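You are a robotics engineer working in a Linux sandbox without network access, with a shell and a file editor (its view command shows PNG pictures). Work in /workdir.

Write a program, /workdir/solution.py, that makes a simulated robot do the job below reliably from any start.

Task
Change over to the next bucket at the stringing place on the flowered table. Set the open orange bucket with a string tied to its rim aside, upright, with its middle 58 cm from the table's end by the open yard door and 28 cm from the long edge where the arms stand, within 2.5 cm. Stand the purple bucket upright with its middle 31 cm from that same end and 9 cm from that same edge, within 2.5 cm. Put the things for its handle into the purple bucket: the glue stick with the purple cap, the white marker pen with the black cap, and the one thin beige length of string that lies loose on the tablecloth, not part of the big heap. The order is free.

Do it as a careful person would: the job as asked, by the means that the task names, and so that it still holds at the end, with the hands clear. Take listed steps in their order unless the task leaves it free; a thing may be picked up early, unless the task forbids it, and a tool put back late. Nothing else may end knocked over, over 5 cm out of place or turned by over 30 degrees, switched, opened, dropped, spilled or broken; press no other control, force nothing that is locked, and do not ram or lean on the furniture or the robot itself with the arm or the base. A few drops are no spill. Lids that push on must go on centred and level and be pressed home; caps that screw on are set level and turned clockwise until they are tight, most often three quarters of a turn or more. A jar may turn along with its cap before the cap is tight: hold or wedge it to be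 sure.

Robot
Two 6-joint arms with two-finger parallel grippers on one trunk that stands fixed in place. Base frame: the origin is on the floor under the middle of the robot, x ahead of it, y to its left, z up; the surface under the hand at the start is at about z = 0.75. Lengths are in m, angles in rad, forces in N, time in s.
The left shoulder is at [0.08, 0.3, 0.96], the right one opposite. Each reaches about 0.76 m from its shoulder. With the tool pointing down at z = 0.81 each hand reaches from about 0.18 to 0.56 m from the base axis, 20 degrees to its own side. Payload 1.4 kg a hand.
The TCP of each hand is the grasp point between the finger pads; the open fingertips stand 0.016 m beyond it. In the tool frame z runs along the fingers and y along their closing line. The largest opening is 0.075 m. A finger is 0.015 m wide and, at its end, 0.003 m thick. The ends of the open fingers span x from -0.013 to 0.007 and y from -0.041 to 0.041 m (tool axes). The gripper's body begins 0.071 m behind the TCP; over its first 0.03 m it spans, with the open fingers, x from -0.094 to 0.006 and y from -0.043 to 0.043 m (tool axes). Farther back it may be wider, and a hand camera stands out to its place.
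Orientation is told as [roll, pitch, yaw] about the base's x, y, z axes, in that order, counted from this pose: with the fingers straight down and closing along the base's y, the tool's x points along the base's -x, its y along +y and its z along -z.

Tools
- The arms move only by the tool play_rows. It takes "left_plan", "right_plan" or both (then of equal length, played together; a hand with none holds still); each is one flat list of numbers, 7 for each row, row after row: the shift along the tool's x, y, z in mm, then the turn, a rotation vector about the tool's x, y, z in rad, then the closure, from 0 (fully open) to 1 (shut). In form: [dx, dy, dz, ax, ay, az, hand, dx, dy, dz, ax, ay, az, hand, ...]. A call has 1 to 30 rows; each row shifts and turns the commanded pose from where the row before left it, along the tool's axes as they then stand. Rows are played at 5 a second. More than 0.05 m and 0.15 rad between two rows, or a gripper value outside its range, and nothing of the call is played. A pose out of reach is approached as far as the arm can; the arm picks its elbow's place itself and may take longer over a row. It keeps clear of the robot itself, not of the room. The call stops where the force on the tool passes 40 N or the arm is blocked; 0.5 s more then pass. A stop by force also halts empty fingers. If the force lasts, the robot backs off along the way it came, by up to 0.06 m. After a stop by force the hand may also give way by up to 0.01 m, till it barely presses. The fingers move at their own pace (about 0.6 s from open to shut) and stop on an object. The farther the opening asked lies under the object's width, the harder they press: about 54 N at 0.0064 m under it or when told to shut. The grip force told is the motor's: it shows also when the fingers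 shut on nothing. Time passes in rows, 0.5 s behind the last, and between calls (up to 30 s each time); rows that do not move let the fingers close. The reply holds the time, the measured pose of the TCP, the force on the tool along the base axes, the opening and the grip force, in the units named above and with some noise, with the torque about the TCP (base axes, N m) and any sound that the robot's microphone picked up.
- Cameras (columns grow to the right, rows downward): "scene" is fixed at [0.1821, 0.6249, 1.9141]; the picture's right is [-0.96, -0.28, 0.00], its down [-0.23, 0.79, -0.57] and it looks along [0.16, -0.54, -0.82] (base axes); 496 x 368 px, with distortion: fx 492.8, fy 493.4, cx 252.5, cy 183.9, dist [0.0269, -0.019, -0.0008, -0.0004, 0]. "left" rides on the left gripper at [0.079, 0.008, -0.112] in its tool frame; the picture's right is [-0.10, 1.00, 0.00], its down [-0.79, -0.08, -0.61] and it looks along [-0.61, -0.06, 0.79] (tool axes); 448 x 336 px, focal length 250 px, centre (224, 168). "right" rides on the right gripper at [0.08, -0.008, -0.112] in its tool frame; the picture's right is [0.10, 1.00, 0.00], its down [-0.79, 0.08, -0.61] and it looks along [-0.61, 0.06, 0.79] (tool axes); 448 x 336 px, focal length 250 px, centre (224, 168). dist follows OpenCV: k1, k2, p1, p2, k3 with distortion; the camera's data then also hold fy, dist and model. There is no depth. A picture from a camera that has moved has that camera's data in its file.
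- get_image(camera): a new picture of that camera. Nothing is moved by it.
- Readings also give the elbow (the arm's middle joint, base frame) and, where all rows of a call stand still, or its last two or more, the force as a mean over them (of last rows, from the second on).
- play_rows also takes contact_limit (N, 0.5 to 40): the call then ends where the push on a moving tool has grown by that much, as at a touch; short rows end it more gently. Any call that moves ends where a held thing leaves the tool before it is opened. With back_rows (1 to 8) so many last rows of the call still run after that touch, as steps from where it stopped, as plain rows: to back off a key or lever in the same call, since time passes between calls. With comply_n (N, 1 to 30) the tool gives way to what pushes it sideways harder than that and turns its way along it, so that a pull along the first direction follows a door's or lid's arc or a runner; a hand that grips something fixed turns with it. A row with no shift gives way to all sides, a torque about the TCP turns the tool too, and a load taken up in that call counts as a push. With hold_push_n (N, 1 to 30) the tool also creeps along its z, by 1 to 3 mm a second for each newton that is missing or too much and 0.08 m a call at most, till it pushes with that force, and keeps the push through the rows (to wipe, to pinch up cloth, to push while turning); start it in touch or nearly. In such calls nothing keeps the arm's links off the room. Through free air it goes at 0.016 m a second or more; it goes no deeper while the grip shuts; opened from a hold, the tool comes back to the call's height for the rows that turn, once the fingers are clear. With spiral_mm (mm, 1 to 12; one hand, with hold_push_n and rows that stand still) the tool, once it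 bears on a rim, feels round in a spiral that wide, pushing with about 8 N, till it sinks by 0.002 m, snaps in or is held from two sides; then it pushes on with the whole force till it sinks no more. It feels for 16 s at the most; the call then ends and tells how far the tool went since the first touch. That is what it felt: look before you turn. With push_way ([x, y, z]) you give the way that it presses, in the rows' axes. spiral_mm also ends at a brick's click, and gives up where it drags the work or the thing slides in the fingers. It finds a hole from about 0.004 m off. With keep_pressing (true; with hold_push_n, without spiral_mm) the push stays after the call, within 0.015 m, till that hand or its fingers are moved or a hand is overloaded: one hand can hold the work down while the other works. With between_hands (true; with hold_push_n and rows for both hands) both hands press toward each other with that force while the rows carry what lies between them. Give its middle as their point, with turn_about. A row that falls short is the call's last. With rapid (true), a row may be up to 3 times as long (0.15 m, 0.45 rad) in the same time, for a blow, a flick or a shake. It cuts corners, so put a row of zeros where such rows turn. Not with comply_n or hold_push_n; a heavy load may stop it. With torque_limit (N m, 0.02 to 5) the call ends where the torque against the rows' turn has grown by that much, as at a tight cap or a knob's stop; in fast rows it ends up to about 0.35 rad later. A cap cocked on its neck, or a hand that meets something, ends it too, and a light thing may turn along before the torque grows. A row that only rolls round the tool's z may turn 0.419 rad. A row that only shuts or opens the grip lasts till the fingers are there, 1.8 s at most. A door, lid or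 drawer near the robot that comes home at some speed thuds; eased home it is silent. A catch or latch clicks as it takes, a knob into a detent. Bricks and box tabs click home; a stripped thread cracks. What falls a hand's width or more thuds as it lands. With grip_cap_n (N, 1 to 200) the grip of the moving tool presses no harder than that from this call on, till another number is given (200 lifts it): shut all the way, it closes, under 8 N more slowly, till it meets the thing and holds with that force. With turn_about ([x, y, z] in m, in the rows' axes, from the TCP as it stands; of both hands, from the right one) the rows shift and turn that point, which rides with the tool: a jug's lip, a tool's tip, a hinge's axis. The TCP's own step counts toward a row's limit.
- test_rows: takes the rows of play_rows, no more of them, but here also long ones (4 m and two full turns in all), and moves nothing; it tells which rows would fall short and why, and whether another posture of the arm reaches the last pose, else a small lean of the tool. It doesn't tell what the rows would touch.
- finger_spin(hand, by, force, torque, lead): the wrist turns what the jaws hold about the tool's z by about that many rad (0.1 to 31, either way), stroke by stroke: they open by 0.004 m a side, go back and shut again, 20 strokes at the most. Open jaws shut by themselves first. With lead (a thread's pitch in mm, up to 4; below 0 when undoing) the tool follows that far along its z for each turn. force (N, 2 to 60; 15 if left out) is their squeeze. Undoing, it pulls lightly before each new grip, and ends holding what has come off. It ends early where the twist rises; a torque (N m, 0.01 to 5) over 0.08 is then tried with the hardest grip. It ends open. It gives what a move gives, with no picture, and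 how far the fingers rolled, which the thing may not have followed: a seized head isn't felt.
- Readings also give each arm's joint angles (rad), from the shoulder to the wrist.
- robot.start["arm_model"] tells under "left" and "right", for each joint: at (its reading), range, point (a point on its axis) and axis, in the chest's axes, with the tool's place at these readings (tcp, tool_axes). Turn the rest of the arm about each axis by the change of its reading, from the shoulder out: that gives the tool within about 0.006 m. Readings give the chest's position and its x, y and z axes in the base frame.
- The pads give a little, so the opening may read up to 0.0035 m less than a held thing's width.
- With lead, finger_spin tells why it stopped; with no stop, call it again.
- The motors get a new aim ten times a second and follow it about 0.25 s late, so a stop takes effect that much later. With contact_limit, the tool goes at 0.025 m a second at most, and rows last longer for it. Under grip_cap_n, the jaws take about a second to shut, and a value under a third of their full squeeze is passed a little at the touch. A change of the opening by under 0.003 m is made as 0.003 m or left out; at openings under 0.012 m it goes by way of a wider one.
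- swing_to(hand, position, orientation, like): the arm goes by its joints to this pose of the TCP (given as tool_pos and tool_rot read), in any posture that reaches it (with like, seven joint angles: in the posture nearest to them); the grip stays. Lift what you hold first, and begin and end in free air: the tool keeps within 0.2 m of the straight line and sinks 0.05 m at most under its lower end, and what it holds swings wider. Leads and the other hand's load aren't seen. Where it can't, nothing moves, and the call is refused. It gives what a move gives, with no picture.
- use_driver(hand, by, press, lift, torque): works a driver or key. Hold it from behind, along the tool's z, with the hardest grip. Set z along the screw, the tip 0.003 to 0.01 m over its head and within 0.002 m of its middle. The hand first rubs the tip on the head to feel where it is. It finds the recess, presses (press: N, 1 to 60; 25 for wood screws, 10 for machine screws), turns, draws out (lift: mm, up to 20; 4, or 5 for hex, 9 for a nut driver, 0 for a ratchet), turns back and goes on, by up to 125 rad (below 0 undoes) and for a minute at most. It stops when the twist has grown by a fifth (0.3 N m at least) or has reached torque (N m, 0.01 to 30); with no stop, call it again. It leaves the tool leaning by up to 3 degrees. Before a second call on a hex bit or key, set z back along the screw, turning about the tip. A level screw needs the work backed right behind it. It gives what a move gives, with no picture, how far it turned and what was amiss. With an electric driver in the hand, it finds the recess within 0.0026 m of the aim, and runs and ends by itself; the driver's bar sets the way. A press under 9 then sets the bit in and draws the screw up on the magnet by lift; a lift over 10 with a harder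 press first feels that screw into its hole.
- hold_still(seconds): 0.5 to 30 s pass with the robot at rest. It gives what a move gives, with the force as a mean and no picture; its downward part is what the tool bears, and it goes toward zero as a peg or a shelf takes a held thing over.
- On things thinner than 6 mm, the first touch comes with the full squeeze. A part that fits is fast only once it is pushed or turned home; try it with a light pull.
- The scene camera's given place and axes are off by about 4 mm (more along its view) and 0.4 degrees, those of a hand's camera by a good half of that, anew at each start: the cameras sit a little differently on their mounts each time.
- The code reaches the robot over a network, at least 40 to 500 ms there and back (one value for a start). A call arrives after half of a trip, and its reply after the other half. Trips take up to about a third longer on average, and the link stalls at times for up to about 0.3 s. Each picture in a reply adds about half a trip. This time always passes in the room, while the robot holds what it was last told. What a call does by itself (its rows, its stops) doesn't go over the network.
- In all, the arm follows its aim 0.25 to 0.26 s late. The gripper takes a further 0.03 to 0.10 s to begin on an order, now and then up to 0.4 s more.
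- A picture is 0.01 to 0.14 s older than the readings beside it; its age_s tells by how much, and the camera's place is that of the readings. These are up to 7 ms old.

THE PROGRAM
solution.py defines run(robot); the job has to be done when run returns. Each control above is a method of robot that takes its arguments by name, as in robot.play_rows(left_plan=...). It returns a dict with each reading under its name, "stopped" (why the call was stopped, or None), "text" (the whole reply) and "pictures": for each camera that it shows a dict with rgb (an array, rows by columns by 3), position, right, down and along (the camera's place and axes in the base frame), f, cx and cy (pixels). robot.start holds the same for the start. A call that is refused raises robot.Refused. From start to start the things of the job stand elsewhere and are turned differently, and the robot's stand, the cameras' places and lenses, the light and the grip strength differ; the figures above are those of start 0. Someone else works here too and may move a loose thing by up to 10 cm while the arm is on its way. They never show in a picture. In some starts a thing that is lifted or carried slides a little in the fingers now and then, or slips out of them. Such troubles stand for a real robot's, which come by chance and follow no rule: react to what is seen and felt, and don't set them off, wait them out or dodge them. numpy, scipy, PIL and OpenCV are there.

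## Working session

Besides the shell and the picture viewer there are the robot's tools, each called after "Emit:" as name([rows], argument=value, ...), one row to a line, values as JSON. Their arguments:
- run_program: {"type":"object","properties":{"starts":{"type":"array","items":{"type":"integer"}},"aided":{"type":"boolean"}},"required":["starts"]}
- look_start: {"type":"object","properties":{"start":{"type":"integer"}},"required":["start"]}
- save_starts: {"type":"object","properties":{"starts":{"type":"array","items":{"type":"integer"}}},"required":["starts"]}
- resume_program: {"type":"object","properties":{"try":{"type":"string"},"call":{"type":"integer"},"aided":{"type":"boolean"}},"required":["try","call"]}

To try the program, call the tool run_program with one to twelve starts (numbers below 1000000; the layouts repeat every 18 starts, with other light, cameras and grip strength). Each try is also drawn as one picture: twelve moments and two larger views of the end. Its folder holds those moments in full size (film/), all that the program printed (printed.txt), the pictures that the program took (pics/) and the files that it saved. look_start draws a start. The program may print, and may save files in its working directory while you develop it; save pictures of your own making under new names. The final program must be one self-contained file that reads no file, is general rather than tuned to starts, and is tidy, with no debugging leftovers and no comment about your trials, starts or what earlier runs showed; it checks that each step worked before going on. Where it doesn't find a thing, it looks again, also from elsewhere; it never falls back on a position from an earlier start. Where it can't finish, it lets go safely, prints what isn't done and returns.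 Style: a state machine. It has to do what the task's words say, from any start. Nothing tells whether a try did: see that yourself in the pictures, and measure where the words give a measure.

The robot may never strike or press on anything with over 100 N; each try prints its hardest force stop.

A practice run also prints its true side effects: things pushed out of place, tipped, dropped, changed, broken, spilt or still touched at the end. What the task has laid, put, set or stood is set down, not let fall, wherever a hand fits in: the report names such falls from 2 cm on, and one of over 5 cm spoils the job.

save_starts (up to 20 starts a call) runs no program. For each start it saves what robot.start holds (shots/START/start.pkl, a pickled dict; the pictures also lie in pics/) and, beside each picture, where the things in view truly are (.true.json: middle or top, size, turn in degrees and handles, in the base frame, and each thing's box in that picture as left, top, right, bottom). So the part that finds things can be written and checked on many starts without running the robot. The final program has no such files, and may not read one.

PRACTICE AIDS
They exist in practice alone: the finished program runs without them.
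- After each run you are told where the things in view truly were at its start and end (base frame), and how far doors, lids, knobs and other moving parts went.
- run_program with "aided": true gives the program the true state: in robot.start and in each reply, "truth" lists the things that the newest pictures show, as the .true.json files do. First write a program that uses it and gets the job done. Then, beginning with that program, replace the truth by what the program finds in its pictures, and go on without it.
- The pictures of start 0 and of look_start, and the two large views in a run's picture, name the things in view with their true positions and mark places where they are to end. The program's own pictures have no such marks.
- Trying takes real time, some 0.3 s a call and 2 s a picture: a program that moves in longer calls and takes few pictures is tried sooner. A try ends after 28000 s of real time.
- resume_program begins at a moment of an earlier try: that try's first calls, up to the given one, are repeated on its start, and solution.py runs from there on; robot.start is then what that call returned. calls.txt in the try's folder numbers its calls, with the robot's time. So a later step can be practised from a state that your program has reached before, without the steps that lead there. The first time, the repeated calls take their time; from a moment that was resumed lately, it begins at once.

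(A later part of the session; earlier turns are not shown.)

```bash
cd /workdir; cat dev/p4_arm.py
```

```text
# ------------------------------------------------------------------------------------- robot

class Link:
    """The calls to the robot, and its newest readings."""

    def __init__(self, robot):
        self.robot = robot
        self.readings = robot.start
        self.casts = {}

    def play(self, **arguments):
        """Plays rows; tells why they were stopped, or None."""
        try:
            self.readings = self.robot.play_rows(**arguments)
        except self.robot.Refused as refusal:
            raise Setback(f'a move was refused: {refusal}') from refusal
        return self.readings['stopped']

    def picture(self, camera, reply=None):
        reply = reply or self.robot.get_image(camera=camera)
        picture = Picture(reply['pictures'][camera], self.casts.get(camera, (0.0, 0.0, 4.9)))
        self.casts[camera] = picture.cast
        return picture


class Arm:
    """One arm. Its methods take and give true poses; aim is the commanded pose, as it is read."""

    def __init__(self, link, side):
        self.link, self.side = link, side
        start = link.robot.start
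        column, shoulder = start['arm_model'][side]['point'][:2]
        self.base = np.add(start['chest position'], (column[0], column[1], shoulder[2]))
        self.aim = self.read_pose
        self.closure = 0.0
        self.load = NO_SPHERES
        self.error = np.zeros(6)
        self.calibrated = False
        picture = link.picture(side, start)
        self.mount = Mount(np.linalg.inv(self.aim) @ picture.camera)
        self.mount.learn(picture, self.gap)
        course = np.sign(column[1]) * np.radians(50)
        self.rest = make_pose(at_height(self.base + 0.27 * heading(course), TABLE_Z + 0.25),
                              attitude(course, 0.25))

    @property
    def read_pose(self):
        readings = self.link.readings
        axes = Rotation.from_euler('xyz', readings[f'{self.side}_tool_rot']).as_matrix()
        return make_pose(readings[f'{self.side}_tool_pos'], axes @ FINGERS_DOWN)

    @property
    def pose(self):
        return nudged(self.read_pose, self.error)

    @property
    def gap(self):
        return self.link.readings[f'{self.side}_finger_gap']

    def look(self, cloth):
        """A picture of the hand's camera, with the pose that the cloth's pattern tells."""
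        picture = self.link.picture(self.side)
        read = picture.camera @ np.linalg.inv(self.mount.given)
        if self.gap > 0.95 * FULL_GAP:
            self.mount.learn(picture, self.gap)
        self.mount.mask_hand(picture, self.gap)
        doubt = np.repeat((0.004, 0.015) if self.calibrated else (0.012, 0.06), 3)
        tool = cloth.locate(picture, nudged(read, self.error), doubt, self.mount.pose)
        if tool is not None:
            self.error, self.calibrated = difference(read, tool), True
        picture.camera = nudged(read, self.error) @ self.mount.pose
        return picture

    def room_at(self, joints, gap, load, obstacles):
        """Clearance of the arm and its load for each set of joints, and their lowest point."""
        poses, links = forward_kinematics(self.base, joints)
        spheres = np.concatenate([carried(poses, np.r_[hand_spheres(gap), load]), links], -2)
        return clearance(spheres, obstacles), (spheres[..., 2] - spheres[..., 3]).min(-1)

    def effort(self, poses, gap, obstacles, load=NO_SPHERES, ample=0.03):
        """What each pose costs for want of clearance or reach; infinite where it can't be taken."""
        joints, reached = inverse_kinematics(self.base, nudged(poses, -self.error))
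        slack = np.minimum(joints - JOINT_LOW, JOINT_HIGH - joints)[reached].min(-1)
        room, _ = self.room_at(inverse_kinematics(self.base, poses[reached])[0], gap, load, obstacles)
        costs = np.full(reached.shape, np.inf)
        costs[reached] = np.where(room > 0.1 * ample,
                                  4 * ramp(room, ample, 0.0)**2 + ramp(slack, 0.25, 0.0)**2, np.inf)
        return costs

    def detour(self, poses):
        """A small cost for how far the poses are from the present one."""
        here = self.pose
        return norm(place_of(poses) - place_of(here)) + 0.1 * norm(
            axes_of(poses)[..., 0] - axes_of(here)[:, 0])

    def raised(self, pose, z):
        """The pose at least this high, with the fingers tipped outward as far as that needs."""
        position = at_height(place_of(pose), max(z, place_of(pose)[2]))
        across = heading(bearing(position - self.base) + np.pi / 2)
        poses = make_pose(position, turn(-np.outer(degrees(0, 60, 4), across)) @ axes_of(pose))
        return poses[inverse_kinematics(self.base, nudged(poses, -self.error))[1].argmax()]

    def play(self, aims, **options):
        """Commands these poses in turn; tells why the arm stopped early, or None."""
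        aims = steps_along([self.aim, *aims], 0.045, 0.14)
        for first in range(0, len(aims), 30):
            poses = np.array([self.aim, *aims[first:first + 30]])
            steps = np.linalg.inv(poses[:-1]) @ poses[1:]
            rows = np.column_stack([1000 * place_of(steps), turn_vector(axes_of(steps)),
                                    np.full(len(steps), self.closure)])
            stopped = self.link.play(**{f'{self.side}_plan': rows.ravel().tolist()}, **options)
            self.aim = poses[-1]
            if stopped:
                way = np.array([poses[0], *steps_along(poses, 0.001, 0.01)])
                self.aim = way[norm(place_of(way) - place_of(self.read_pose)).argmin()]
                return stopped
        return None

    def follow(self, poses, pace=0.02):
        """Goes through these poses in straight lines."""
        stopped = self.play(steps_along([self.aim, *nudged(np.array(poses), -self.error)], pace))
        if stopped:
            raise Setback(f'the {self.side} arm was stopped: {stopped}')

    def shift(self, by, pace=0.015, **options):
        """Shifts the commanded pose; tells why the arm stopped early, or None."""
        return self.play(steps_along([self.aim, shifted(self.aim, by)], pace), **options)

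    def settle(self, pose, tolerance=0.002):
        """Makes up for what the soft joints fall short of the pose."""
        for _ in range(3):
            miss = difference(self.pose, pose)
            if norm(miss[:3]) < tolerance and norm(miss[3:]) < 0.02:
                return
            if norm(miss[:3]) > 0.035 or self.play([nudged(self.aim, miss)]):
                raise Setback(f'the {self.side} arm does not get to its pose')

    def feel_down(self, z, beyond):
        """Lowers the tool till it touches, at about this height; tells how far above it ended."""
        for limit in (5.0, 9.0):
            drop = place_of(self.pose)[2] - z + beyond
            touched = drop > 0 and self.shift(-drop * UP, 0.005, contact_limit=limit)
            if not touched or place_of(self.pose)[2] < z + 0.005:
                break
        return place_of(self.pose)[2] - z

    def set_gap(self, gap):
        closure = float(np.clip(1.0 - gap / FULL_GAP, 0.0, 1.0))
        if closure != self.closure:
            self.closure = closure
            self.play([self.aim] * 3)

    def joint_line(self, poses, pace):
        """Joints for each step of a way through the poses, with a pause at each of them."""
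        corners = inverse_kinematics(self.base, np.array(poses))[0]
        steps = [corners[:1]]
        for start, end in zip(corners, corners[1:]):
            way = forward_kinematics(self.base, np.linspace(start, end, 11))[0]
            length = max(norm(np.diff(place_of(way), axis=0)).max(),
                         0.02 * norm(np.diff(axes_of(way), axis=0)).max() / 0.075)
            if length > 1e-4:
                steps.append(np.linspace(start, end, int(10 * length / pace) + 2))
        return np.concatenate(steps)

    def travel(self, pose, obstacles, pace=0.035):
        """Goes to the pose by the lowest way that keeps clear of the obstacles."""
        def shortfall(corners):
            joints = self.joint_line(corners, 0.012)
            room, lowest = self.room_at(joints, self.gap, self.load, obstacles)
            room = np.minimum(room, lowest - TABLE_Z)
            gain = 0.002 * np.arange(len(room))
            needed = np.minimum(0.025, np.minimum(room[0] + gain, room[-1] + gain[::-1]))
            return max((needed - room).max(), 0.004)

        start = self.pose
        ways = [[start, pose]] + [[start, self.raised(start, z), self.raised(pose, z), pose]
                                  for z in TABLE_Z + np.arange(0.12, 0.38, 0.035)]
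        way = min(ways, key=shortfall)
        self.follow(forward_kinematics(self.base, self.joint_line(way, pace)[1:])[0], 0.045)


# ---------------------------------------------------------------------------------- planning

Plan = namedtuple('Plan', 'cost arm poses')
NO_PLAN = Plan(np.inf, None, None)


def cheapest(arms, poses, cost_for):
    """The arm and the entry of poses with the least cost."""
    best = NO_PLAN
    for arm in arms:
        costs = cost_for(arm)
        if costs.size and costs.min() < best.cost:
            best = Plan(costs.min(), arm, poses[costs.argmin()])
    return best


def column_above(poses, heights):
    """For each pose, itself raised by each of the heights."""
    return shifted(poses[..., None, :, :], np.outer(heights, UP))


def plan_view(arms, room, target, earlier):
    """A pose whose camera shows the target ahead of the fingertips, apart from earlier ones."""
    yaw, pitch, distance = combinations(degrees(0, 345, 15), degrees(-15, 45, 10),
                                        (0.25, 0.29, 0.33, 0.38, 0.45))
    axes = attitude(yaw, pitch)
    sight = axes @ (-np.sin(0.33), 0.0, np.cos(0.33))
    eyes = target - distance[:, None] * sight
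    poses = make_pose(eyes - axes @ place_of(arms[0].mount.given), axes)
    beam = spheres_at(np.linspace(target + 0.1 * (eyes - target), eyes, 10, axis=1), 0.0)
    costs = (6 * ramp(clearance(beam, room.cones()), 0.05, 0.0)**2 + 4 * np.abs(distance - 0.29)
             + 3 * (1 + sight[:, 2]))
    for eye in earlier:
        costs += 3 * ramp(norm(eyes - eye), 0.15, 0.0)
    return cheapest(arms, poses, lambda arm: costs + arm.detour(poses) + arm.effort(
        poses, FULL_GAP, room.obstacles(), ample=0.06))


def release_cost(item, grip):
    """How well the item, held so, could be put into an empty bucket."""
    bucket = Cone(np.array([1.0, 0.0, 0.0]), BUCKET_FOOT, BUCKET_RIM, BUCKET_HEIGHT, hollow=True)
    load = item.load(grip)
    poses, falls = item.releases(load, bucket.centre, [0.0])
    room = clearance(carried(poses, np.r_[hand_spheres(0.03), slimmed(load)]), [bucket])
    inside = apart(carried(poses, load), bucket.centre).max(-1) < BUCKET_RIM
    return (100 * falls + 4 * ramp(room, 0.015, 0.0)**2 + 20 * ((room < 0.002) | ~inside)).min()


def slimmed(load):
    """A held thing may come nearer to the bucket's wall than the hand."""
    return load - (0.0, 0.0, 0.0, 0.004)


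def plan_grip(arms, item, obstacles, release_costs):
    """The best grip from above; release_costs keeps what has been worked out for lying sticks."""
    poses, costs = item.grips()
    if isinstance(item, Stick) and not item.upright:
        if item not in release_costs:
            release_costs[item] = np.array([release_cost(item, pose) for pose in poses])
        costs = costs + release_costs[item]
    column = column_above(poses, (0.0, 0.04, 0.08) if item.upright else (0.0, 0.04, 0.08, 0.12))
    return cheapest(arms, poses, lambda arm: costs + 0.5 * arm.detour(poses) + arm.effort(
        column, item.GAP, obstacles).max(-1))


def plan_release(arm, item, room):
    """The poses from above the purple bucket down to where the held item is let go."""
    bucket, solid = room.purple, isinstance(item, Stick)
    course = bearing(bucket.centre - arm.base)
    poses, falls = item.releases(arm.load, bucket.centre, course + degrees(-105, 105, 15))
    load, gap = (slimmed(arm.load), arm.gap + 0.014) if solid else (NO_SPHERES, 0.015)
    costs = 100 * falls + 0.3 * np.abs(bearing(-axes_of(poses)[:, :, 0]) - course)
    if solid:
        costs[apart(carried(poses, load), bucket.centre).max(-1) > BUCKET_RIM] = np.inf
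    for height in (0.0, 0.035, 0.07):
        open_ = np.isfinite(costs)
        costs[open_] += (1.0 if height == 0.0 else 0.3) * arm.effort(
            shifted(poses[open_], height * UP), gap, room.obstacles(item), load, ample=0.015)
    release = poses[costs.argmin()]
    held = carried(release, arm.load)
    middle = held[:, :3].mean(0) if solid else place_of(release)
    above = shifted(release, at_height(bucket.centre - middle, 0.0))
    rise = RIM_Z + 0.03 - (held[:, 2] - held[:, 3]).min()
    above = arm.raised(above, place_of(release)[2] + rise)
    return Plan(costs.min(), arm, np.array([above, shifted(release, 0.07 * UP), release]))


def plan_way(room, bucket, keep_free):
    """Centres along a clear way for the bucket to its place, or to the free spot nearest to it."""
    grid = Grid(room.table.corner[:2] - (0.05, 0.95), room.table.corner[:2] + (0.55, 0.05), 0.01)
    points, goal = grid.all_points(), room.table.point(bucket.place)
    others = [thing for thing in room.obstacles(bucket) if thing not in room.stowed]
    others += [item for item in room.loose_items() if item not in others]
    spheres = np.concatenate([thing.spheres() for thing in others])
    body = Cone(np.zeros(3), BUCKET_FOOT, BUCKET_RIM, BUCKET_HEIGHT)

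    def room_from(spheres, centres, lift=0.0):
        offsets = spheres[:, :3] - at_height(centres, lift)[..., None, :]
        return (body.distance(offsets) - spheres[:, 3]).min(-1, initial=np.inf)

    lifted, standing = room_from(spheres, points, 0.03), room_from(spheres, points)
    inset, start = room.table.inset(points), grid.cell(bucket.centre)
    costs = 1 + 8 * ramp(lifted, 0.035, 0.0)**2 + 2 * ramp(standing, 0.005, -0.02)
    costs += 8 * ramp(inset, 0.08, 0.05)
    costs[(lifted < min(0.002, lifted[start])) | (inset < min(0.05, inset[start]))] = np.inf
    graph, cells = grid_graph(costs)
    lengths, previous = dijkstra(graph, False, norm(cells - start).argmin(), return_predecessors=True)
    spots = grid.points(cells)
    free = ((standing[tuple(cells.T)] > 0.018) & (room_from(keep_free, spots) > 0.022)
            & (room.table.inset(spots) > 0.08) & np.isfinite(lengths))
    last = apart(spots, goal).argmin()
    if not (apart(spots[last], goal) < 0.01 and np.isfinite(lengths[last])
            and room_from(spheres, goal) > 0.004 and room_from(keep_free, goal) > 0.022):
        if not free.any():
            return None
        last = np.where(free, apart(spots, goal) + 0.001 * lengths, np.inf).argmin()
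        goal = spots[last]
    way = resampled(np.r_[[bucket.centre], spots[traced(previous, last)[1:-1]], [goal]], 0.015)
    way[1:-1] = (way[:-2] + way[1:-1] + way[2:]) / 3
    return way


def plan_carry(arms, room, bucket, way):
    """Poses that hold the standing bucket at each centre of the way, or as far as an arm gets."""
    offset, twist, side, pitch = combinations(degrees(-105, 105, 15), degrees(-40, 40, 40), (-1, 1),
                                              degrees(-40, 40, 20))
    costs = 0.6 * np.abs(offset) + 0.6 * np.abs(twist) + 2 * np.abs(pitch)
    obstacles = room.obstacles(bucket, *room.stowed) + [bucket.moved_to(bucket.centre)]
    for count in (len(way), (2 * len(way)) // 3, len(way) // 3):
        plans = [NO_PLAN]
        for arm in arms if count > 1 else ():
            inward = (bearing(way[:count] - arm.base) + offset[:, None]
                      + np.outer(twist, np.linspace(0.0, 1.0, count)))
            poses = np.stack([bucket.grips(way[i], inward[:, i], side, pitch) for i in range(count)], 1)
            ends = column_above(poses[:, (0, -1)], (0.0, 0.06))
            effort = np.max([
                arm.effort(ends[:, 0], bucket.GAP, obstacles, ample=0.02).max(-1),
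                arm.effort(ends[:, 1], bucket.GAP, obstacles[:-1], ample=0.02).max(-1),
                arm.effort(shifted(poses[:, ::3], bucket.LIFT * UP), 0.0, obstacles[:-1]).max(-1)], 0)
            total = costs + effort + arm.detour(poses[:, 0])
            plans.append(Plan(total.min(), arm, poses[total.argmin()]))
        best = min(plans, key=lambda plan: plan.cost)
        if best.arm:
            return best
    return NO_PLAN
```

```bash
cd /workdir; cat dev/p5_job.py
```

```text
# ----------------------------------------------------------------------------- state machine

class State(Enum):
    SURVEY = auto()
    CHOOSE = auto()
    REACH_BUCKET = auto()
    GRIP_BUCKET = auto()
    CARRY_BUCKET = auto()
    SET_BUCKET_DOWN = auto()
    FIND_ITEM = auto()
    REACH_ITEM = auto()
    GRIP_ITEM = auto()
    CARRY_ITEM = auto()
    STOW_ITEM = auto()
    CHECK_ITEM = auto()
    RECOVER = auto()
    INSPECT = auto()
    FINISH = auto()
    DONE = auto()


class Job:
    """Each state is the method of its name; it checks its own work and returns the next state."""

    MAX_ATTEMPTS = 8
    MAX_STEPS = 260
    WELL_PLACED = 0.011
    HOVER = 0.06

    # Side, x, y and yaw in degrees of the first looks along the table; the later ones are spares.
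    SURVEY_VIEWS = (('right', 0.38, -0.33, 65), ('right', 0.39, -0.13, -70),
                    ('left', 0.43, 0.22, 25), ('left', 0.37, 0.21, 85),
                    ('left', 0.4, 0.2, -75), ('right', 0.42, -0.1, 30),
                    ('left', 0.44, 0.3, 60), ('left', 0.34, 0.15, 60), ('left', 0.4, 0.42, 90))

    def __init__(self, robot):
        self.link = Link(robot)
        self.arms = [Arm(self.link, side) for side in ('left', 'right')]
        self.room = Room()
        self.arm = None
        self.thing = None
        self.plan = NO_PLAN
        self.holding = False
        self.attempts = Counter()
        self.set_down = set()
        self.release_costs = {}

    def run(self):
        state, steps = State.SURVEY, 0
        while state is not State.DONE:
            steps += 1
            if steps > self.MAX_STEPS and state is State.CHOOSE:
                state = State.FINISH
            try:
                state = getattr(self, state.name.lower())()
            except Setback as setback:
                print(f'{state.name}: {setback}')
                failed_again = state is State.RECOVER or steps > self.MAX_STEPS
                state = State.FINISH if failed_again else State.RECOVER

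    # Moving about and looking.

    def use(self, arm):
        """Lets one arm work, with the other one out of its way."""
        if self.arm not in (None, arm):
            self.arm.travel(self.arm.rest, self.room.obstacles())
        self.arm = arm

    def look(self):
        picture = self.arm.look(self.room.cloth)
        return picture, self.room.find_buckets(picture)

    def views_of(self, target, count):
        """Pictures of the target from different sides, each with the buckets that it shows."""
        eyes = []
        for _ in range(count):
            plan = plan_view(self.arms, self.room, target, eyes)
            if not plan.arm:
                return
            self.use(plan.arm)
            self.arm.travel(plan.poses, self.room.obstacles())
            self.arm.set_gap(FULL_GAP)
            picture, buckets = self.look()
            eyes.append(picture.eye)
            yield picture, buckets

    def overview(self):
        self.use(None)
        picture = self.link.picture('scene')
        return picture, self.room.find_buckets(picture)

    def search(self, near):
        """Pictures of where a thing was, then of the whole table, nearest parts first."""
        if near is not None:
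            yield from self.views_of(near, 2)
        yield self.overview()
        spots = [self.room.table.point(place)
                 for place in zip(*combinations((0.07, 0.22, 0.38), np.arange(0.1, 0.95, 0.16)))]
        origin = self.room.table.point(PURPLE_PLACE) if near is None else near
        for spot in sorted(spots, key=lambda spot: apart(spot, origin)):
            yield from self.views_of(spot, 1)

    def find_bucket(self, bucket):
        near = None if bucket.centre is None else at_height(bucket.centre, RIM_Z - 0.05)
        if not any(bucket in buckets for _, buckets in self.search(near)):
            self.attempts[bucket] = self.MAX_ATTEMPTS
            raise Setback(f'the {bucket.name} is not seen standing on the table')

    def begin(self, thing, state):
        self.thing = thing
        self.attempts[thing] += 1
        return state

    def may_try(self, thing):
        return self.attempts[thing] < self.MAX_ATTEMPTS

    # What to do next.

    def survey(self):
        room = self.room
        for arm in self.arms:
            lifted = arm.raised(arm.pose, place_of(arm.rest)[2])
            arm.follow([lifted], 0.03)
            arm.travel(arm.rest, [])
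        room.study(self.link.picture('scene'))
        pictures = []
        for number, (side, x, y, yaw) in enumerate(self.SURVEY_VIEWS):
            if number >= 4 and room.table.corner is not None and all(
                    bucket.centre is not None for bucket in room.buckets):
                break
            self.use(next(arm for arm in self.arms if arm.side == side))
            view = make_pose((x, y, TABLE_Z + 0.245), attitude(np.radians(yaw)))
            self.arm.travel(self.arm.raised(view, 0.0), room.obstacles())
            picture = self.arm.look(room.cloth)
            if self.arm.calibrated:
                room.study(picture)
                pictures.append(picture)
        if room.table.corner is None:
            return State.FINISH
        room.heap.fit(room.table)
        for bucket in room.buckets:
            if bucket.centre is None:
                self.find_bucket(bucket)
        for item in room.items:
            any(item.find(picture, room) for picture in pictures)
        return State.CHOOSE

    def choose(self):
        """First both buckets are moved, then the items fetched, then the buckets set exactly."""
        room = self.room
        if room.table.corner is None or any(bucket.centre is None for bucket in room.buckets):
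            return State.FINISH
        astray = [bucket for bucket in room.buckets
                  if room.miss(bucket) > self.WELL_PLACED and self.may_try(bucket)]
        for bucket in astray:
            if bucket not in self.set_down:
                return self.begin(bucket, State.REACH_BUCKET)
        for item in room.items:
            if item not in room.stowed and self.may_try(item):
                return self.begin(item, State.FIND_ITEM)
        if astray:
            return self.begin(min(astray, key=self.attempts.get), State.REACH_BUCKET)
        return State.INSPECT

    def grip_without_buckets(self, item, *cones):
        obstacles = self.room.obstacles(item, *self.room.buckets) + list(cones)
        return plan_grip(self.arms, item, obstacles, self.release_costs)

    def space_to_leave(self, bucket):
        """Spheres round what the bucket would hinder: grips at items, the purple bucket's way."""
        room, spheres = self.room, [NO_SPHERES]
        at_place = bucket.moved_to(room.table.point(bucket.place))
        for item in filter(self.may_try, room.loose_items()):
            free = self.grip_without_buckets(item)
            if self.grip_without_buckets(item, bucket, at_place).cost > free.cost + 1.2:
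                poses = column_above(free.poses, (0.0, 0.04, 0.08))
                spheres.append(carried(poses, hand_spheres(item.GAP)).reshape(-1, 4))
        if bucket is room.orange and room.purple not in self.set_down:
            way = np.linspace(room.purple.centre, room.table.point(PURPLE_PLACE), 8)
            spheres.append(spheres_at(at_height(way, RIM_Z), BUCKET_RIM - 0.015))
        return np.concatenate(spheres)

    # Moving a bucket.

    def reach_bucket(self):
        room, bucket = self.room, self.thing
        keep_free = self.space_to_leave(bucket)
        for looks in range(5):
            way = plan_way(room, bucket, keep_free)
            self.plan = NO_PLAN if way is None else plan_carry(self.arms, room, bucket, way)
            if not self.plan.arm or apart(way[0], way[-1]) < 0.005:
                self.set_down.add(bucket)
                raise Setback(f'there is no clear way for the {bucket.name}')
            hover = shifted(self.plan.poses[0], self.HOVER * UP)
            if looks and self.is_at(hover):
                return State.GRIP_BUCKET
            self.use(self.plan.arm)
            self.arm.travel(hover, room.obstacles())
            self.arm.set_gap(bucket.GAP)
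            if bucket not in self.look()[1]:
                self.find_bucket(bucket)
        raise Setback(f'the {bucket.name} is not where it was seen')

    def is_at(self, pose):
        miss = difference(self.plan.arm.pose, pose)
        return self.arm is self.plan.arm and norm(miss[:3]) < 0.03 and norm(miss[3:]) < 0.3

    def grip_bucket(self):
        arm, grip = self.arm, self.plan.poses[0]
        arm.follow([shifted(grip, 0.045 * UP)])
        arm.settle(shifted(grip, 0.042 * UP), 0.004)
        if arm.feel_down(place_of(grip)[2], 0.003) > 0.012:
            raise Setback(f'the fingers met something above the {self.thing.name}')
        arm.settle(grip, 0.003)
        self.close_on_thing()
        return State.CARRY_BUCKET

    def close_on_thing(self):
        self.arm.set_gap(0.0)
        self.holding = True
        self.check_hold()

    def check_hold(self):
        """The opening tells whether a bucket or a stick is between the fingers."""
        thing = self.thing
        least = 1.2 * thing.radius if isinstance(thing, Stick) else 0.0008
        if thing is not self.room.string and self.arm.gap < least:
            self.holding = False
            raise Setback(f'the {thing.name} is not between the fingers')

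    def carry_bucket(self):
        arm, bucket = self.arm, self.thing
        poses = shifted(self.plan.poses, bucket.LIFT * UP)
        grip_to_centre = carried(np.linalg.inv(arm.pose), bucket.centre[None])
        try:
            arm.follow(poses[:1], 0.012)
            arm.settle(poses[0], 0.008)
            self.check_hold()
            arm.follow(poses[1:], 0.02)
            self.check_hold()
        finally:
            bucket.centre = at_height(carried(arm.pose, grip_to_centre)[0], TABLE_Z)
        return State.SET_BUCKET_DOWN

    def set_bucket_down(self):
        arm, bucket, end = self.arm, self.thing, self.plan.poses[-1]
        arm.follow([shifted(end, 0.018 * UP)], 0.01)
        arm.settle(shifted(end, 0.018 * UP), 0.003)
        arm.feel_down(place_of(end)[2], 0.008)
        self.let_go(bucket.GAP)
        arm.follow([shifted(end, self.HOVER * UP)], 0.015)
        self.set_down.add(bucket)
        if bucket not in self.look()[1]:
            self.find_bucket(bucket)
        return State.CHOOSE

    def let_go(self, gap):
        self.arm.set_gap(gap)
        self.holding, self.arm.load = False, NO_SPHERES

    # Fetching an item.

    def find_item(self):
        room, item = self.room, self.thing
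        near, item.centre = item.centre, None
        for picture, buckets in self.search(near):
            if item.find(picture, room):
                if norm(item.centre - picture.eye) < 0.42 or any(
                        item.find(closer, room) for closer, _ in self.views_of(item.centre, 1)):
                    return State.REACH_ITEM
                item.centre = None
            if picture.eye[2] < TABLE_Z + 0.6 and room.purple in buckets and (
                    item in room.items_in_bucket(picture)):
                room.stowed.append(item)
                return State.CHOOSE
        self.attempts[item] += self.MAX_ATTEMPTS // 2
        raise Setback(f'the {item.name} is not seen on the table')

    def reach_item(self):
        room, item = self.room, self.thing
        for looks in range(4):
            self.plan = plan_grip(self.arms, item, room.obstacles(item), self.release_costs)
            hover = self.plan.arm and shifted(self.plan.poses, self.HOVER * UP)
            if looks and self.plan.arm and self.is_at(hover):
                return State.GRIP_ITEM
            free = self.grip_without_buckets(item)
            for bucket in filter(self.may_try, room.buckets):
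                if (self.attempts[item, bucket] < 2
                        and self.grip_without_buckets(item, bucket).cost > free.cost + 2.5):
                    self.attempts[item, bucket] += 1
                    return self.begin(bucket, State.REACH_BUCKET)
            if not self.plan.arm:
                raise Setback(f'there is no room to grip the {item.name}')
            self.use(self.plan.arm)
            self.arm.travel(shifted(hover, 0.04 * UP) if not item.upright else hover, room.obstacles())
            self.arm.set_gap(item.GAP)
            picture, _ = self.look()
            if not (item.find(picture, room, partly=True) or item.find(picture, room)):
                raise Setback(f'the {item.name} is not where it was seen')
            if not item.upright:
                self.arm.follow([hover])
        raise Setback(f'the {item.name} does not stay in its place')

    def grip_item(self):
        arm, item, grip = self.arm, self.thing, self.plan.poses
        near = shifted(grip, (0.04 if item.upright else 0.025) * UP)
        arm.follow([near], 0.015)
        arm.settle(near)
        if arm.feel_down(place_of(grip)[2], 0.002 if item.upright else 0.018) > 0.012:
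            raise Setback(f'the fingers met something above the {item.name}')
        if item.upright:
            arm.settle(grip)
        self.close_on_thing()
        arm.load = item.load(make_pose(at_height(place_of(arm.pose), place_of(grip)[2]),
                                       axes_of(arm.pose)))
        arm.follow([shifted(grip, (0.11 if item is self.room.string else 0.045) * UP)], 0.012)
        self.check_hold()
        if item is self.room.string and item.find(self.look()[0], self.room, partly=True):
            self.holding = False
            raise Setback(f'the {item.name} still lies on the table')
        return State.CARRY_ITEM

    def carry_item(self):
        arm, item, room = self.arm, self.thing, self.room
        for looks in range(3):
            self.plan = plan_release(arm, item, room)
            if not np.isfinite(self.plan.cost):
                raise Setback(f'the {item.name} does not fit into the bucket as it is held')
            if looks and self.is_at(self.plan.poses[0]):
                return State.STOW_ITEM
            try:
                arm.travel(self.plan.poses[0], room.obstacles(item), 0.025)
                self.check_hold()
            except Setback:
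                item.centre = at_height(place_of(arm.pose), TABLE_Z)
                raise
            if room.purple not in self.look()[1]:
                room.find_buckets(self.link.picture('scene'))
        raise Setback('the purple bucket does not stay in its place')

    def stow_item(self):
        arm, item = self.arm, self.thing
        above, inside, release = self.plan.poses
        arm.follow([above])
        arm.settle(above, 0.005)
        arm.follow([inside], 0.012)
        arm.settle(inside, 0.003)
        arm.follow([shifted(release, 0.025 * UP)], 0.01)
        arm.settle(shifted(release, 0.025 * UP), 0.003)
        if arm.feel_down(place_of(release)[2], 0.004) > 0.022:
            raise Setback(f'the {item.name} met something above the floor of the bucket')
        self.check_hold()
        if isinstance(item, Stick):
            ends = carried(arm.pose, arm.load)[(0, -1), :3]
            item.centre, item.axis = ends.mean(0), unit(ends[1] - ends[0])
        self.let_go(arm.gap + 0.014)
        arm.follow([inside, shifted(inside, 0.05 * UP)], 0.012)
        return State.CHECK_ITEM

    def check_item(self):
        room, item = self.room, self.thing
        for picture, _ in self.views_of(at_height(room.purple.centre, FLOOR_Z), 3):
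            if item in room.items_in_bucket(picture):
                room.stowed.append(item)
                return State.CHOOSE
        item.centre = room.purple.centre
        raise Setback(f'the {item.name} is not seen in the bucket')

    # After a setback, and at the end.

    def put_down(self):
        """Lowers what the hand still holds till it stands on something, and lets it go."""
        arm = self.arm
        if self.holding and (arm.gap > 0.0008 or self.thing is self.room.string):
            held = carried(arm.pose, np.r_[arm.load, hand_spheres(0.0)])
            height = (held[:, 2] - held[:, 3]).min() - TABLE_Z
            if isinstance(self.thing, Bucket):
                height = place_of(arm.pose)[2] - place_of(self.plan.poses[0])[2]
            arm.feel_down(place_of(arm.pose)[2] - height, 0.008)
        self.let_go(max(arm.gap, 0.03) if arm.gap < 0.01 else arm.gap + 0.014)

    def recover(self):
        arm, thing = self.arm, self.thing
        if arm is None:
            return State.CHOOSE
        carrying = self.holding and isinstance(thing, Stick) and arm.gap > 1.2 * thing.radius
        if carrying and self.may_try(thing):
            arm.shift(0.05 * UP)
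            return self.begin(thing, State.CARRY_ITEM)
        self.put_down()
        arm.follow([arm.raised(arm.pose, min(place_of(arm.pose)[2] + 0.08, RIM_Z + 0.06))], 0.015)
        if isinstance(thing, Bucket) and self.may_try(thing):
            self.find_bucket(thing)
        return State.CHOOSE

    def inspect(self):
        """A last look at both buckets, with the hands clear."""
        room = self.room
        _, seen = self.overview()
        for bucket in room.buckets:
            if bucket not in seen and self.may_try(bucket):
                self.find_bucket(bucket)
        if any(room.miss(bucket) > 1.5 * self.WELL_PLACED and self.may_try(bucket)
               for bucket in room.buckets):
            return State.CHOOSE
        return State.FINISH

    def finish(self):
        room = self.room
        try:
            if self.holding:
                self.put_down()
            self.use(None)
        except Setback as setback:
            print(f'The arm stays where it is: {setback}')
        undone = [f'the {item.name} is not in the purple bucket'
                  for item in room.items if item not in room.stowed]
        undone += [f'the {bucket.name} is not at its place' for bucket in room.buckets
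                   if room.table.corner is None or bucket.centre is None
                   or room.miss(bucket) > PLACE_TOLERANCE]
        print('Not done: ' + '; '.join(undone) + '.' if undone else 'The job is done.')
        return State.DONE


def run(robot):
    Job(robot).run()
```

```bash
cd /workdir; ls runs/008_start7; grep -n "" runs/008_start7/dbg.txt | sed -n 40,175p | cut -c1-230
```

```text
calls.txt
dbg.txt
film
film.png
log.pkl
pics
printed.txt
solution.py
40:CARRY_BUCKET purple bucket t 88.6
41:   gap 0.0031
42:SET_BUCKET_DOWN purple bucket t 94.6
43:   feel -3 at [284, -26, 884] F [-0.6, -1.4, 2.8]
44:  pic 8 right O[550,-244,826]t0 P[347,26,825]t0 G[307,-308,798]t0 M[320,-230,759]t0 S[337,221,751]tNone P[505,138,865]t180 P[505,138,857]t180 P[506,138,849]t180 P[505,138,840]t180 P[506,138,832]t180 P[506,139,824]t180
45:   at [288, -29, 934] [-39.5, 0.9, 12.9] err [-1, 3, 2] [-1.6, -1.5, 2.6]  mount [-2, -1, 0]
46:    O[548,-241,750] P[348,32,750] S[323,209,750] G[304,-306,798] M[318,-227,759] cpu 0.6
47:CHOOSE purple bucket t 101.8
48:FIND_ITEM loose string t 101.8
49:  pic 9 left O[550,-244,826]t0 P[399,-31,825]t0 G[307,-308,798]t0 M[320,-230,759]t0 S[337,221,751]tNone P[505,138,865]t180 P[505,138,857]t180 P[506,138,849]t180 P[505,138,840]t180 P[506,138,832]t180 P[506,139,824]t180
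50:   at [349, 230, 911] [59.8, -14.4, -0.5] err [1, 3, 1] [0.1, 0.1, 0.1]  mount [2, 2, -9]
51:    O[548,-241,750] P[348,32,750] S[327,208,750] G[304,-306,798] M[318,-227,759] cpu 0.9
52:REACH_ITEM loose string t 109.4
53:  pic 10 left O[550,-244,826]t0 P[399,-31,825]t0 G[307,-308,798]t0 M[320,-230,759]t0 S[337,221,751]tNone P[505,138,840]t180 P[506,138,832]t180 P[506,138,849]t180 P[506,139,824]t180 P[505,138,857]t180 P[505,138,865]t180
54:   at [325, 209, 862] [-1.5, 8.6, -0.8] err [-1, 3, 0] [-0.3, 0.3, -0.0]  mount [2, 2, -9]
55:    O[548,-241,750] P[348,32,750] S[327,208,750] G[304,-306,798] M[318,-227,759] cpu 1.2
56:   plan 0.37 left ([327, 208, 766], [-2.0, 10.0, 0.0])
57:GRIP_ITEM loose string t 118.4
58:  stop: stopped in row 7 (left hand): the force on the tool changed by as much as was asked; the commanded pose now lies on the row's line, as far along as the tool got 5.0
59:   feel 1 at [327, 209, 767] F [2.4, -1.2, 0.0]
60:  pic 11 left O[550,-244,826]t0 P[399,-31,825]t0 G[307,-308,798]t0 M[320,-230,759]t0 S[335,220,751]tNone P[506,138,849]t180 P[505,138,840]t180 P[505,138,857]t180 P[506,138,832]t180 P[505,138,865]t180 P[506,139,824]t180
61:   at [325, 208, 869] [-2.1, 9.1, -0.2] err [-1, 4, 0] [-0.5, 0.2, -0.1]  mount [2, 2, -9]
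62:   gap 0.0
63:  !! GRIP_ITEM: the loose string still lies on the table
64:RECOVER loose string t 126.5
65:    O[548,-241,750] P[348,32,750] S[327,208,750] G[304,-306,798] M[318,-227,759] cpu 0.0
66:CHOOSE loose string t 130.4
67:FIND_ITEM loose string t 130.4
68:  pic 12 left O[550,-244,826]t0 P[399,-31,825]t0 G[307,-308,798]t0 M[320,-230,759]t0 S[335,220,751]tNone P[505,138,865]t180 P[505,138,857]t180 P[506,138,849]t180 P[505,138,840]t180 P[506,138,832]t180 P[506,139,824]t180
69:   at [350, 227, 911] [59.4, -14.6, -0.4] err [0, 4, 1] [-0.5, -0.1, -0.1]  mount [1, 2, -9]
70:    O[548,-241,750] P[348,32,750] S[323,211,750] G[304,-306,798] M[318,-227,759] cpu 1.1
71:REACH_ITEM loose string t 136.4
72:  pic 13 left O[550,-244,826]t0 P[399,-31,825]t0 G[307,-308,798]t0 M[320,-230,759]t0 S[335,220,751]tNone P[505,138,840]t180 P[506,138,832]t180 P[506,138,849]t180 P[506,139,824]t180 P[505,138,857]t180 P[505,138,865]t180
73:   at [323, 212, 864] [-6.7, 9.0, -0.4] err [-1, 5, 0] [-0.5, 0.0, -0.2]  mount [1, 2, -9]
74:    O[548,-241,750] P[348,32,750] S[323,211,750] G[304,-306,798] M[318,-227,759] cpu 1.3
75:   plan 0.5 left ([323, 211, 766], [-7.3, 10.0, 0.0])
76:GRIP_ITEM loose string t 145.9
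77:  stop: stopped in row 7 (left hand): the force on the tool changed by as much as was asked; the commanded pose now lies on the row's line, as far along as the tool got 5.0
78:   feel 1 at [322, 211, 767] F [1.1, -0.8, -0.3]
79:  pic 14 left O[550,-244,826]t0 P[399,-31,825]t0 G[307,-308,798]t0 M[320,-230,759]t0 S[318,208,812]tNone P[506,138,849]t180 P[505,138,840]t180 P[505,138,857]t180 P[506,138,832]t180 P[505,138,865]t180 P[506,139,824]t180
80:   at [321, 211, 872] [-7.4, 8.8, 0.1] err [-2, 5, 0] [-0.7, -0.1, -0.3]  mount [1, 2, -9]
81:   gap 0.0
82:  !! GRIP_ITEM: the loose string still lies on the table
83:RECOVER loose string t 154.0
84:    O[548,-241,750] P[348,32,750] S[323,211,750] G[304,-306,798] M[318,-227,759] cpu 0.0
85:CHOOSE loose string t 158.2
86:FIND_ITEM loose string t 158.2
87:  pic 15 left O[550,-244,826]t0 P[399,-31,825]t0 G[307,-308,798]t0 M[320,-230,759]t0 S[316,185,751]tNone P[505,138,865]t180 P[505,138,857]t180 P[506,138,849]t180 P[505,138,840]t180 P[506,138,832]t180 P[506,139,824]t180
88:   at [345, 231, 913] [59.6, -14.8, -0.2] err [0, 5, 2] [-0.6, -0.4, -0.2]  mount [1, 1, -7]
89:    O[548,-241,750] P[348,32,750] S[314,202,750] G[304,-306,798] M[318,-227,759] cpu 0.9
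90:REACH_ITEM loose string t 164.6
91:  pic 16 left O[550,-244,826]t0 P[399,-31,825]t0 G[307,-308,798]t0 M[320,-230,759]t0 S[316,185,751]tNone P[505,138,840]t180 P[506,138,849]t180 P[506,138,832]t180 P[505,138,857]t180 P[506,139,824]t180 P[505,138,865]t180
92:   at [314, 203, 867] [-54.1, 29.4, -1.0] err [-1, 5, 3] [-0.5, -0.3, -0.3]  mount [1, 1, -7]
93:    O[548,-241,750] P[348,32,750] S[314,202,750] G[304,-306,798] M[318,-227,759] cpu 1.0
94:   plan 0.71 left ([314, 202, 766], [-55.2, 30.0, 0.0])
95:GRIP_ITEM loose string t 177.1
96:  stop: stopped in row 6 (left hand): the force on the tool changed by as much as was asked; the commanded pose now lies on the row's line, as far along as the tool got 5.0
97:   feel 3 at [314, 201, 769] F [1.4, 1.1, 1.0]
98:  pic 17 left O[550,-244,826]t0 P[399,-31,825]t0 G[307,-308,798]t0 M[320,-230,759]t0 S[314,185,751]tNone P[506,138,849]t180 P[505,138,840]t180 P[505,138,857]t180 P[506,138,832]t180 P[505,138,865]t180 P[506,139,824]t180
99:   at [313, 202, 871] [-54.8, 29.3, -1.0] err [-2, 5, 3] [-0.4, -0.2, -0.4]  mount [1, 1, -7]
100:   gap 0.0
101:  !! GRIP_ITEM: the loose string still lies on the table
102:RECOVER loose string t 184.9
103:    O[548,-241,750] P[348,32,750] S[314,202,750] G[304,-306,798] M[318,-227,759] cpu 0.0
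104:CHOOSE loose string t 188.9
105:FIND_ITEM loose string t 188.9
106:  pic 18 left O[550,-244,826]t0 P[399,-31,825]t0 G[307,-308,798]t0 M[320,-230,759]t0 S[314,185,751]tNone P[505,138,865]t180 P[505,138,857]t180 P[506,138,849]t180 P[505,138,840]t180 P[506,138,832]t180 P[506,139,824]t180
107:   at [335, 220, 909] [60.0, -15.5, 0.0] err [-1, 4, 3] [-0.5, -0.4, -0.2]  mount [1, 1, -7]
108:    O[548,-241,750] P[348,32,750] S[316,203,750] G[304,-306,798] M[318,-227,759] cpu 0.9
109:REACH_ITEM loose string t 198.7
110:  pic 19 left O[550,-244,826]t0 P[399,-31,825]t0 G[307,-308,798]t0 M[320,-230,759]t0 S[314,185,751]tNone P[505,138,840]t180 P[506,138,832]t180 P[506,138,849]t180 P[506,139,824]t180 P[505,138,857]t180 P[505,138,865]t180
111:   at [315, 203, 862] [-1.2, 8.6, -0.5] err [-2, 5, 2] [-0.6, -0.0, -0.3]  mount [1, 1, -7]
112:    O[548,-241,750] P[348,32,750] S[316,203,750] G[304,-306,798] M[318,-227,759] cpu 1.0
113:   plan 0.5 left ([316, 203, 766], [-1.7, 10.0, 0.0])
114:GRIP_ITEM loose string t 207.4
115:  stop: stopped in row 7 (left hand): the force on the tool changed by as much as was asked; the commanded pose now lies on the row's line, as far along as the tool got 5.0
116:   feel 3 at [314, 204, 769] F [-0.4, 1.3, 0.7]
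117:  pic 20 left O[550,-244,826]t0 P[399,-31,825]t0 G[307,-308,798]t0 M[320,-230,759]t0 S[314,194,810]tNone P[506,138,849]t180 P[505,138,840]t180 P[505,138,857]t180 P[506,138,832]t180 P[505,138,865]t180 P[506,139,824]t180
118:   at [314, 203, 871] [-1.6, 9.1, -0.1] err [-2, 5, 2] [-0.8, -0.2, -0.4]  mount [1, 1, -7]
119:   gap 0.0
120:CARRY_ITEM loose string t 215.1
121:  pic 21 left O[550,-244,826]t0 P[399,-31,825]t0 G[307,-308,798]t0 M[320,-230,759]t0 S[359,23,1003]tNone P[505,138,865]t180
122:   at [351, 35, 1068] [-41.9, 19.5, -0.1] err [-3, 6, 1] [-0.2, -0.0, -0.1]  mount [1, 1, -7]
123:  pic 22 left O[550,-244,826]t0 P[399,-31,825]t0 G[307,-308,798]t0 M[320,-230,759]t0 S[413,-33,1004]tNone P[505,138,865]t180
124:   at [401, -21, 1069] [-43.2, 31.8, -0.5] err [-3, 6, 2] [0.1, -0.0, -0.1]  mount [1, 1, -7]
125:   plan 0.42 left ([397, -26, 1066], [-44.1, 32.0, 0.0]) ([368, 1, 796], [-44.1, -0.0, 0.0])
126:   gap 0.0
127:STOW_ITEM loose string t 223.8
128:  stop: stopped in row 3 (left hand): the force on the tool changed by as much as was asked; the commanded pose now lies on the row's line, as far along as the tool got 5.0
129:  stop: stopped in row 1 (left hand): the force on the tool changed by as much as was asked; the commanded pose now lies on the row's line, as far along as the tool got 9.0
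130:   feel 16 at [366, 3, 812] F [-4.5, 3.9, -0.4]
131:CHECK_ITEM loose string t 241.3
132:  pic 23 right O[550,-244,826]t0 P[399,-31,825]t0 G[307,-308,798]t0 M[320,-230,759]t0 S[377,-22,760]tNone P[505,138,865]t180 P[505,138,857]t180
133:   at [406, -57, 956] [-74.7, -15.1, 2.6] err [-2, 2, 1] [-1.6, -1.6, 2.7]  mount [-2, -1, 0]
134:CHOOSE loose string t 252.8
135:FIND_ITEM glue stick t 252.8
136:  pic 24 right O[550,-244,826]t0 P[399,-31,825]t0 G[307,-308,798]t0 M[320,-230,759]t0 S[377,-22,760]tNone
137:   at [293, -332, 945] [-104.7, -15.8, 0.6] err [-8, 1, -2] [-1.7, -0.5, 3.3]  mount [-2, -1, 0]
138:    O[546,-238,750] P[400,-27,750] S[316,203,750] G[305,-307,798] M[318,-227,759] cpu 1.2
139:REACH_ITEM glue stick t 256.7
140:  pic 25 right O[550,-244,826]t0 P[399,-31,825]t0 G[307,-308,798]t0 M[320,-230,759]t0 S[377,-22,760]tNone
141:   at [318, -308, 889] [-91.3, 13.3, 2.5] err [-6, 0, 0] [-1.5, -0.3, 3.1]  mount [-2, -1, 0]
142:    O[546,-238,750] P[400,-27,750] S[316,203,750] G[304,-309,798] M[318,-227,759] cpu 0.8
143:   plan 0.09 right ([304, -309, 833], [-90.0, 15.0, 0.0])
144:GRIP_ITEM glue stick t 261.7
145:   feel 5 at [309, -308, 838] F [-0.1, -0.8, 2.4]
146:   gap 0.0236
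147:CARRY_ITEM glue stick t 271.8
148:  pic 26 right O[550,-244,826]t0 P[399,-31,825]t0 G[418,-32,984]t4 M[320,-230,759]t0 S[377,-22,760]tNone P[505,138,865]t180
149:   at [412, -34, 1021] [37.8, 18.4, -1.9] err [-1, 0, 2] [-2.1, -2.1, 2.4]  mount [-2, -1, 0]
150:   plan 0.0 right ([396, -29, 1018], [38.8, 15.0, -0.0]) ([373, -48, 844], [38.8, 15.0, -0.0])
151:   gap 0.0232
152:STOW_ITEM glue stick t 281.1
153:  stop: stopped in row 6 (right hand): the force on the tool changed by as much as was asked; the commanded pose now lies on the row's line, as far along as the tool got 5.0
154:   feel 2 at [373, -46, 846] F [-0.4, -0.4, -1.1]
155:CHECK_ITEM glue stick t 298.9
156:  pic 27 right O[550,-244,826]t0 P[399,-31,825]t0 G[376,-43,808]t4 M[320,-230,759]t0 S[376,-22,759]tNone P[505,138,865]t180
157:   at [403, -53, 959] [-73.7, -16.0, 2.5] err [-2, 3, 2] [-1.5, -1.6, 3.0]  mount [-2, -1, 0]
158:CHOOSE glue stick t 308.3
159:FIND_ITEM marker pen t 308.3
160:  pic 28 right O[550,-244,826]t0 P[399,-31,825]t0 G[376,-43,808]t4 M[320,-230,759]t0 S[376,-22,759]tNone
161:   at [322, -254, 909] [-75.2, -15.8, 0.8] err [-6, 3, 1] [-1.8, -0.9, 3.4]  mount [-2, -1, 1]
162:    O[546,-238,750] P[400,-27,750] S[316,203,750] G[373,-47,811] M[317,-227,759] cpu 1.4
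163:REACH_ITEM marker pen t 311.3
164:  pic 29 right O[550,-244,826]t0 P[399,-31,825]t0 G[376,-43,808]t4 M[320,-230,759]t0 S[376,-22,759]tNone
165:   at [298, -227, 863] [-1.5, -2.5, 1.5] err [-3, 1, 2] [-2.0, -1.2, 3.2]  mount [-2, -1, 1]
166:    O[546,-238,750] P[400,-27,750] S[316,203,750] G[373,-47,811] M[318,-227,759] cpu 0.9
167:   plan 2.49 right ([285, -226, 766], [-1.0, -5.0, 0.0])
168:GRIP_ITEM marker pen t 319.1
169:  stop: stopped in row 8 (right hand): the force on the tool changed by as much as was asked; the commanded pose now lies on the row's line, as far along as the tool got 5.0
170:   feel 3 at [289, -226, 769] F [-0.6, 0.9, -0.5]
171:   gap 0.0155
172:CARRY_ITEM marker pen t 327.8
173:  pic 30 right O[550,-244,826]t0 P[399,-31,825]t0 G[376,-43,808]t4 M[413,-34,991]t51 S[376,-22,759]tNone P[505,138,865]t180
174:   at [388, -40, 976] [22.0, 46.8, 1.4] err [-3, 1, 2] [-2.0, -1.2, 3.2] NOREG mount [-2, -1, 1]
175:  pic 31 right O[550,-244,826]t0 P[399,-31,825]t0 G[376,-43,808]t4 M[405,-28,976]t29 S[376,-22,759]tNone P[505,138,865]t180
```

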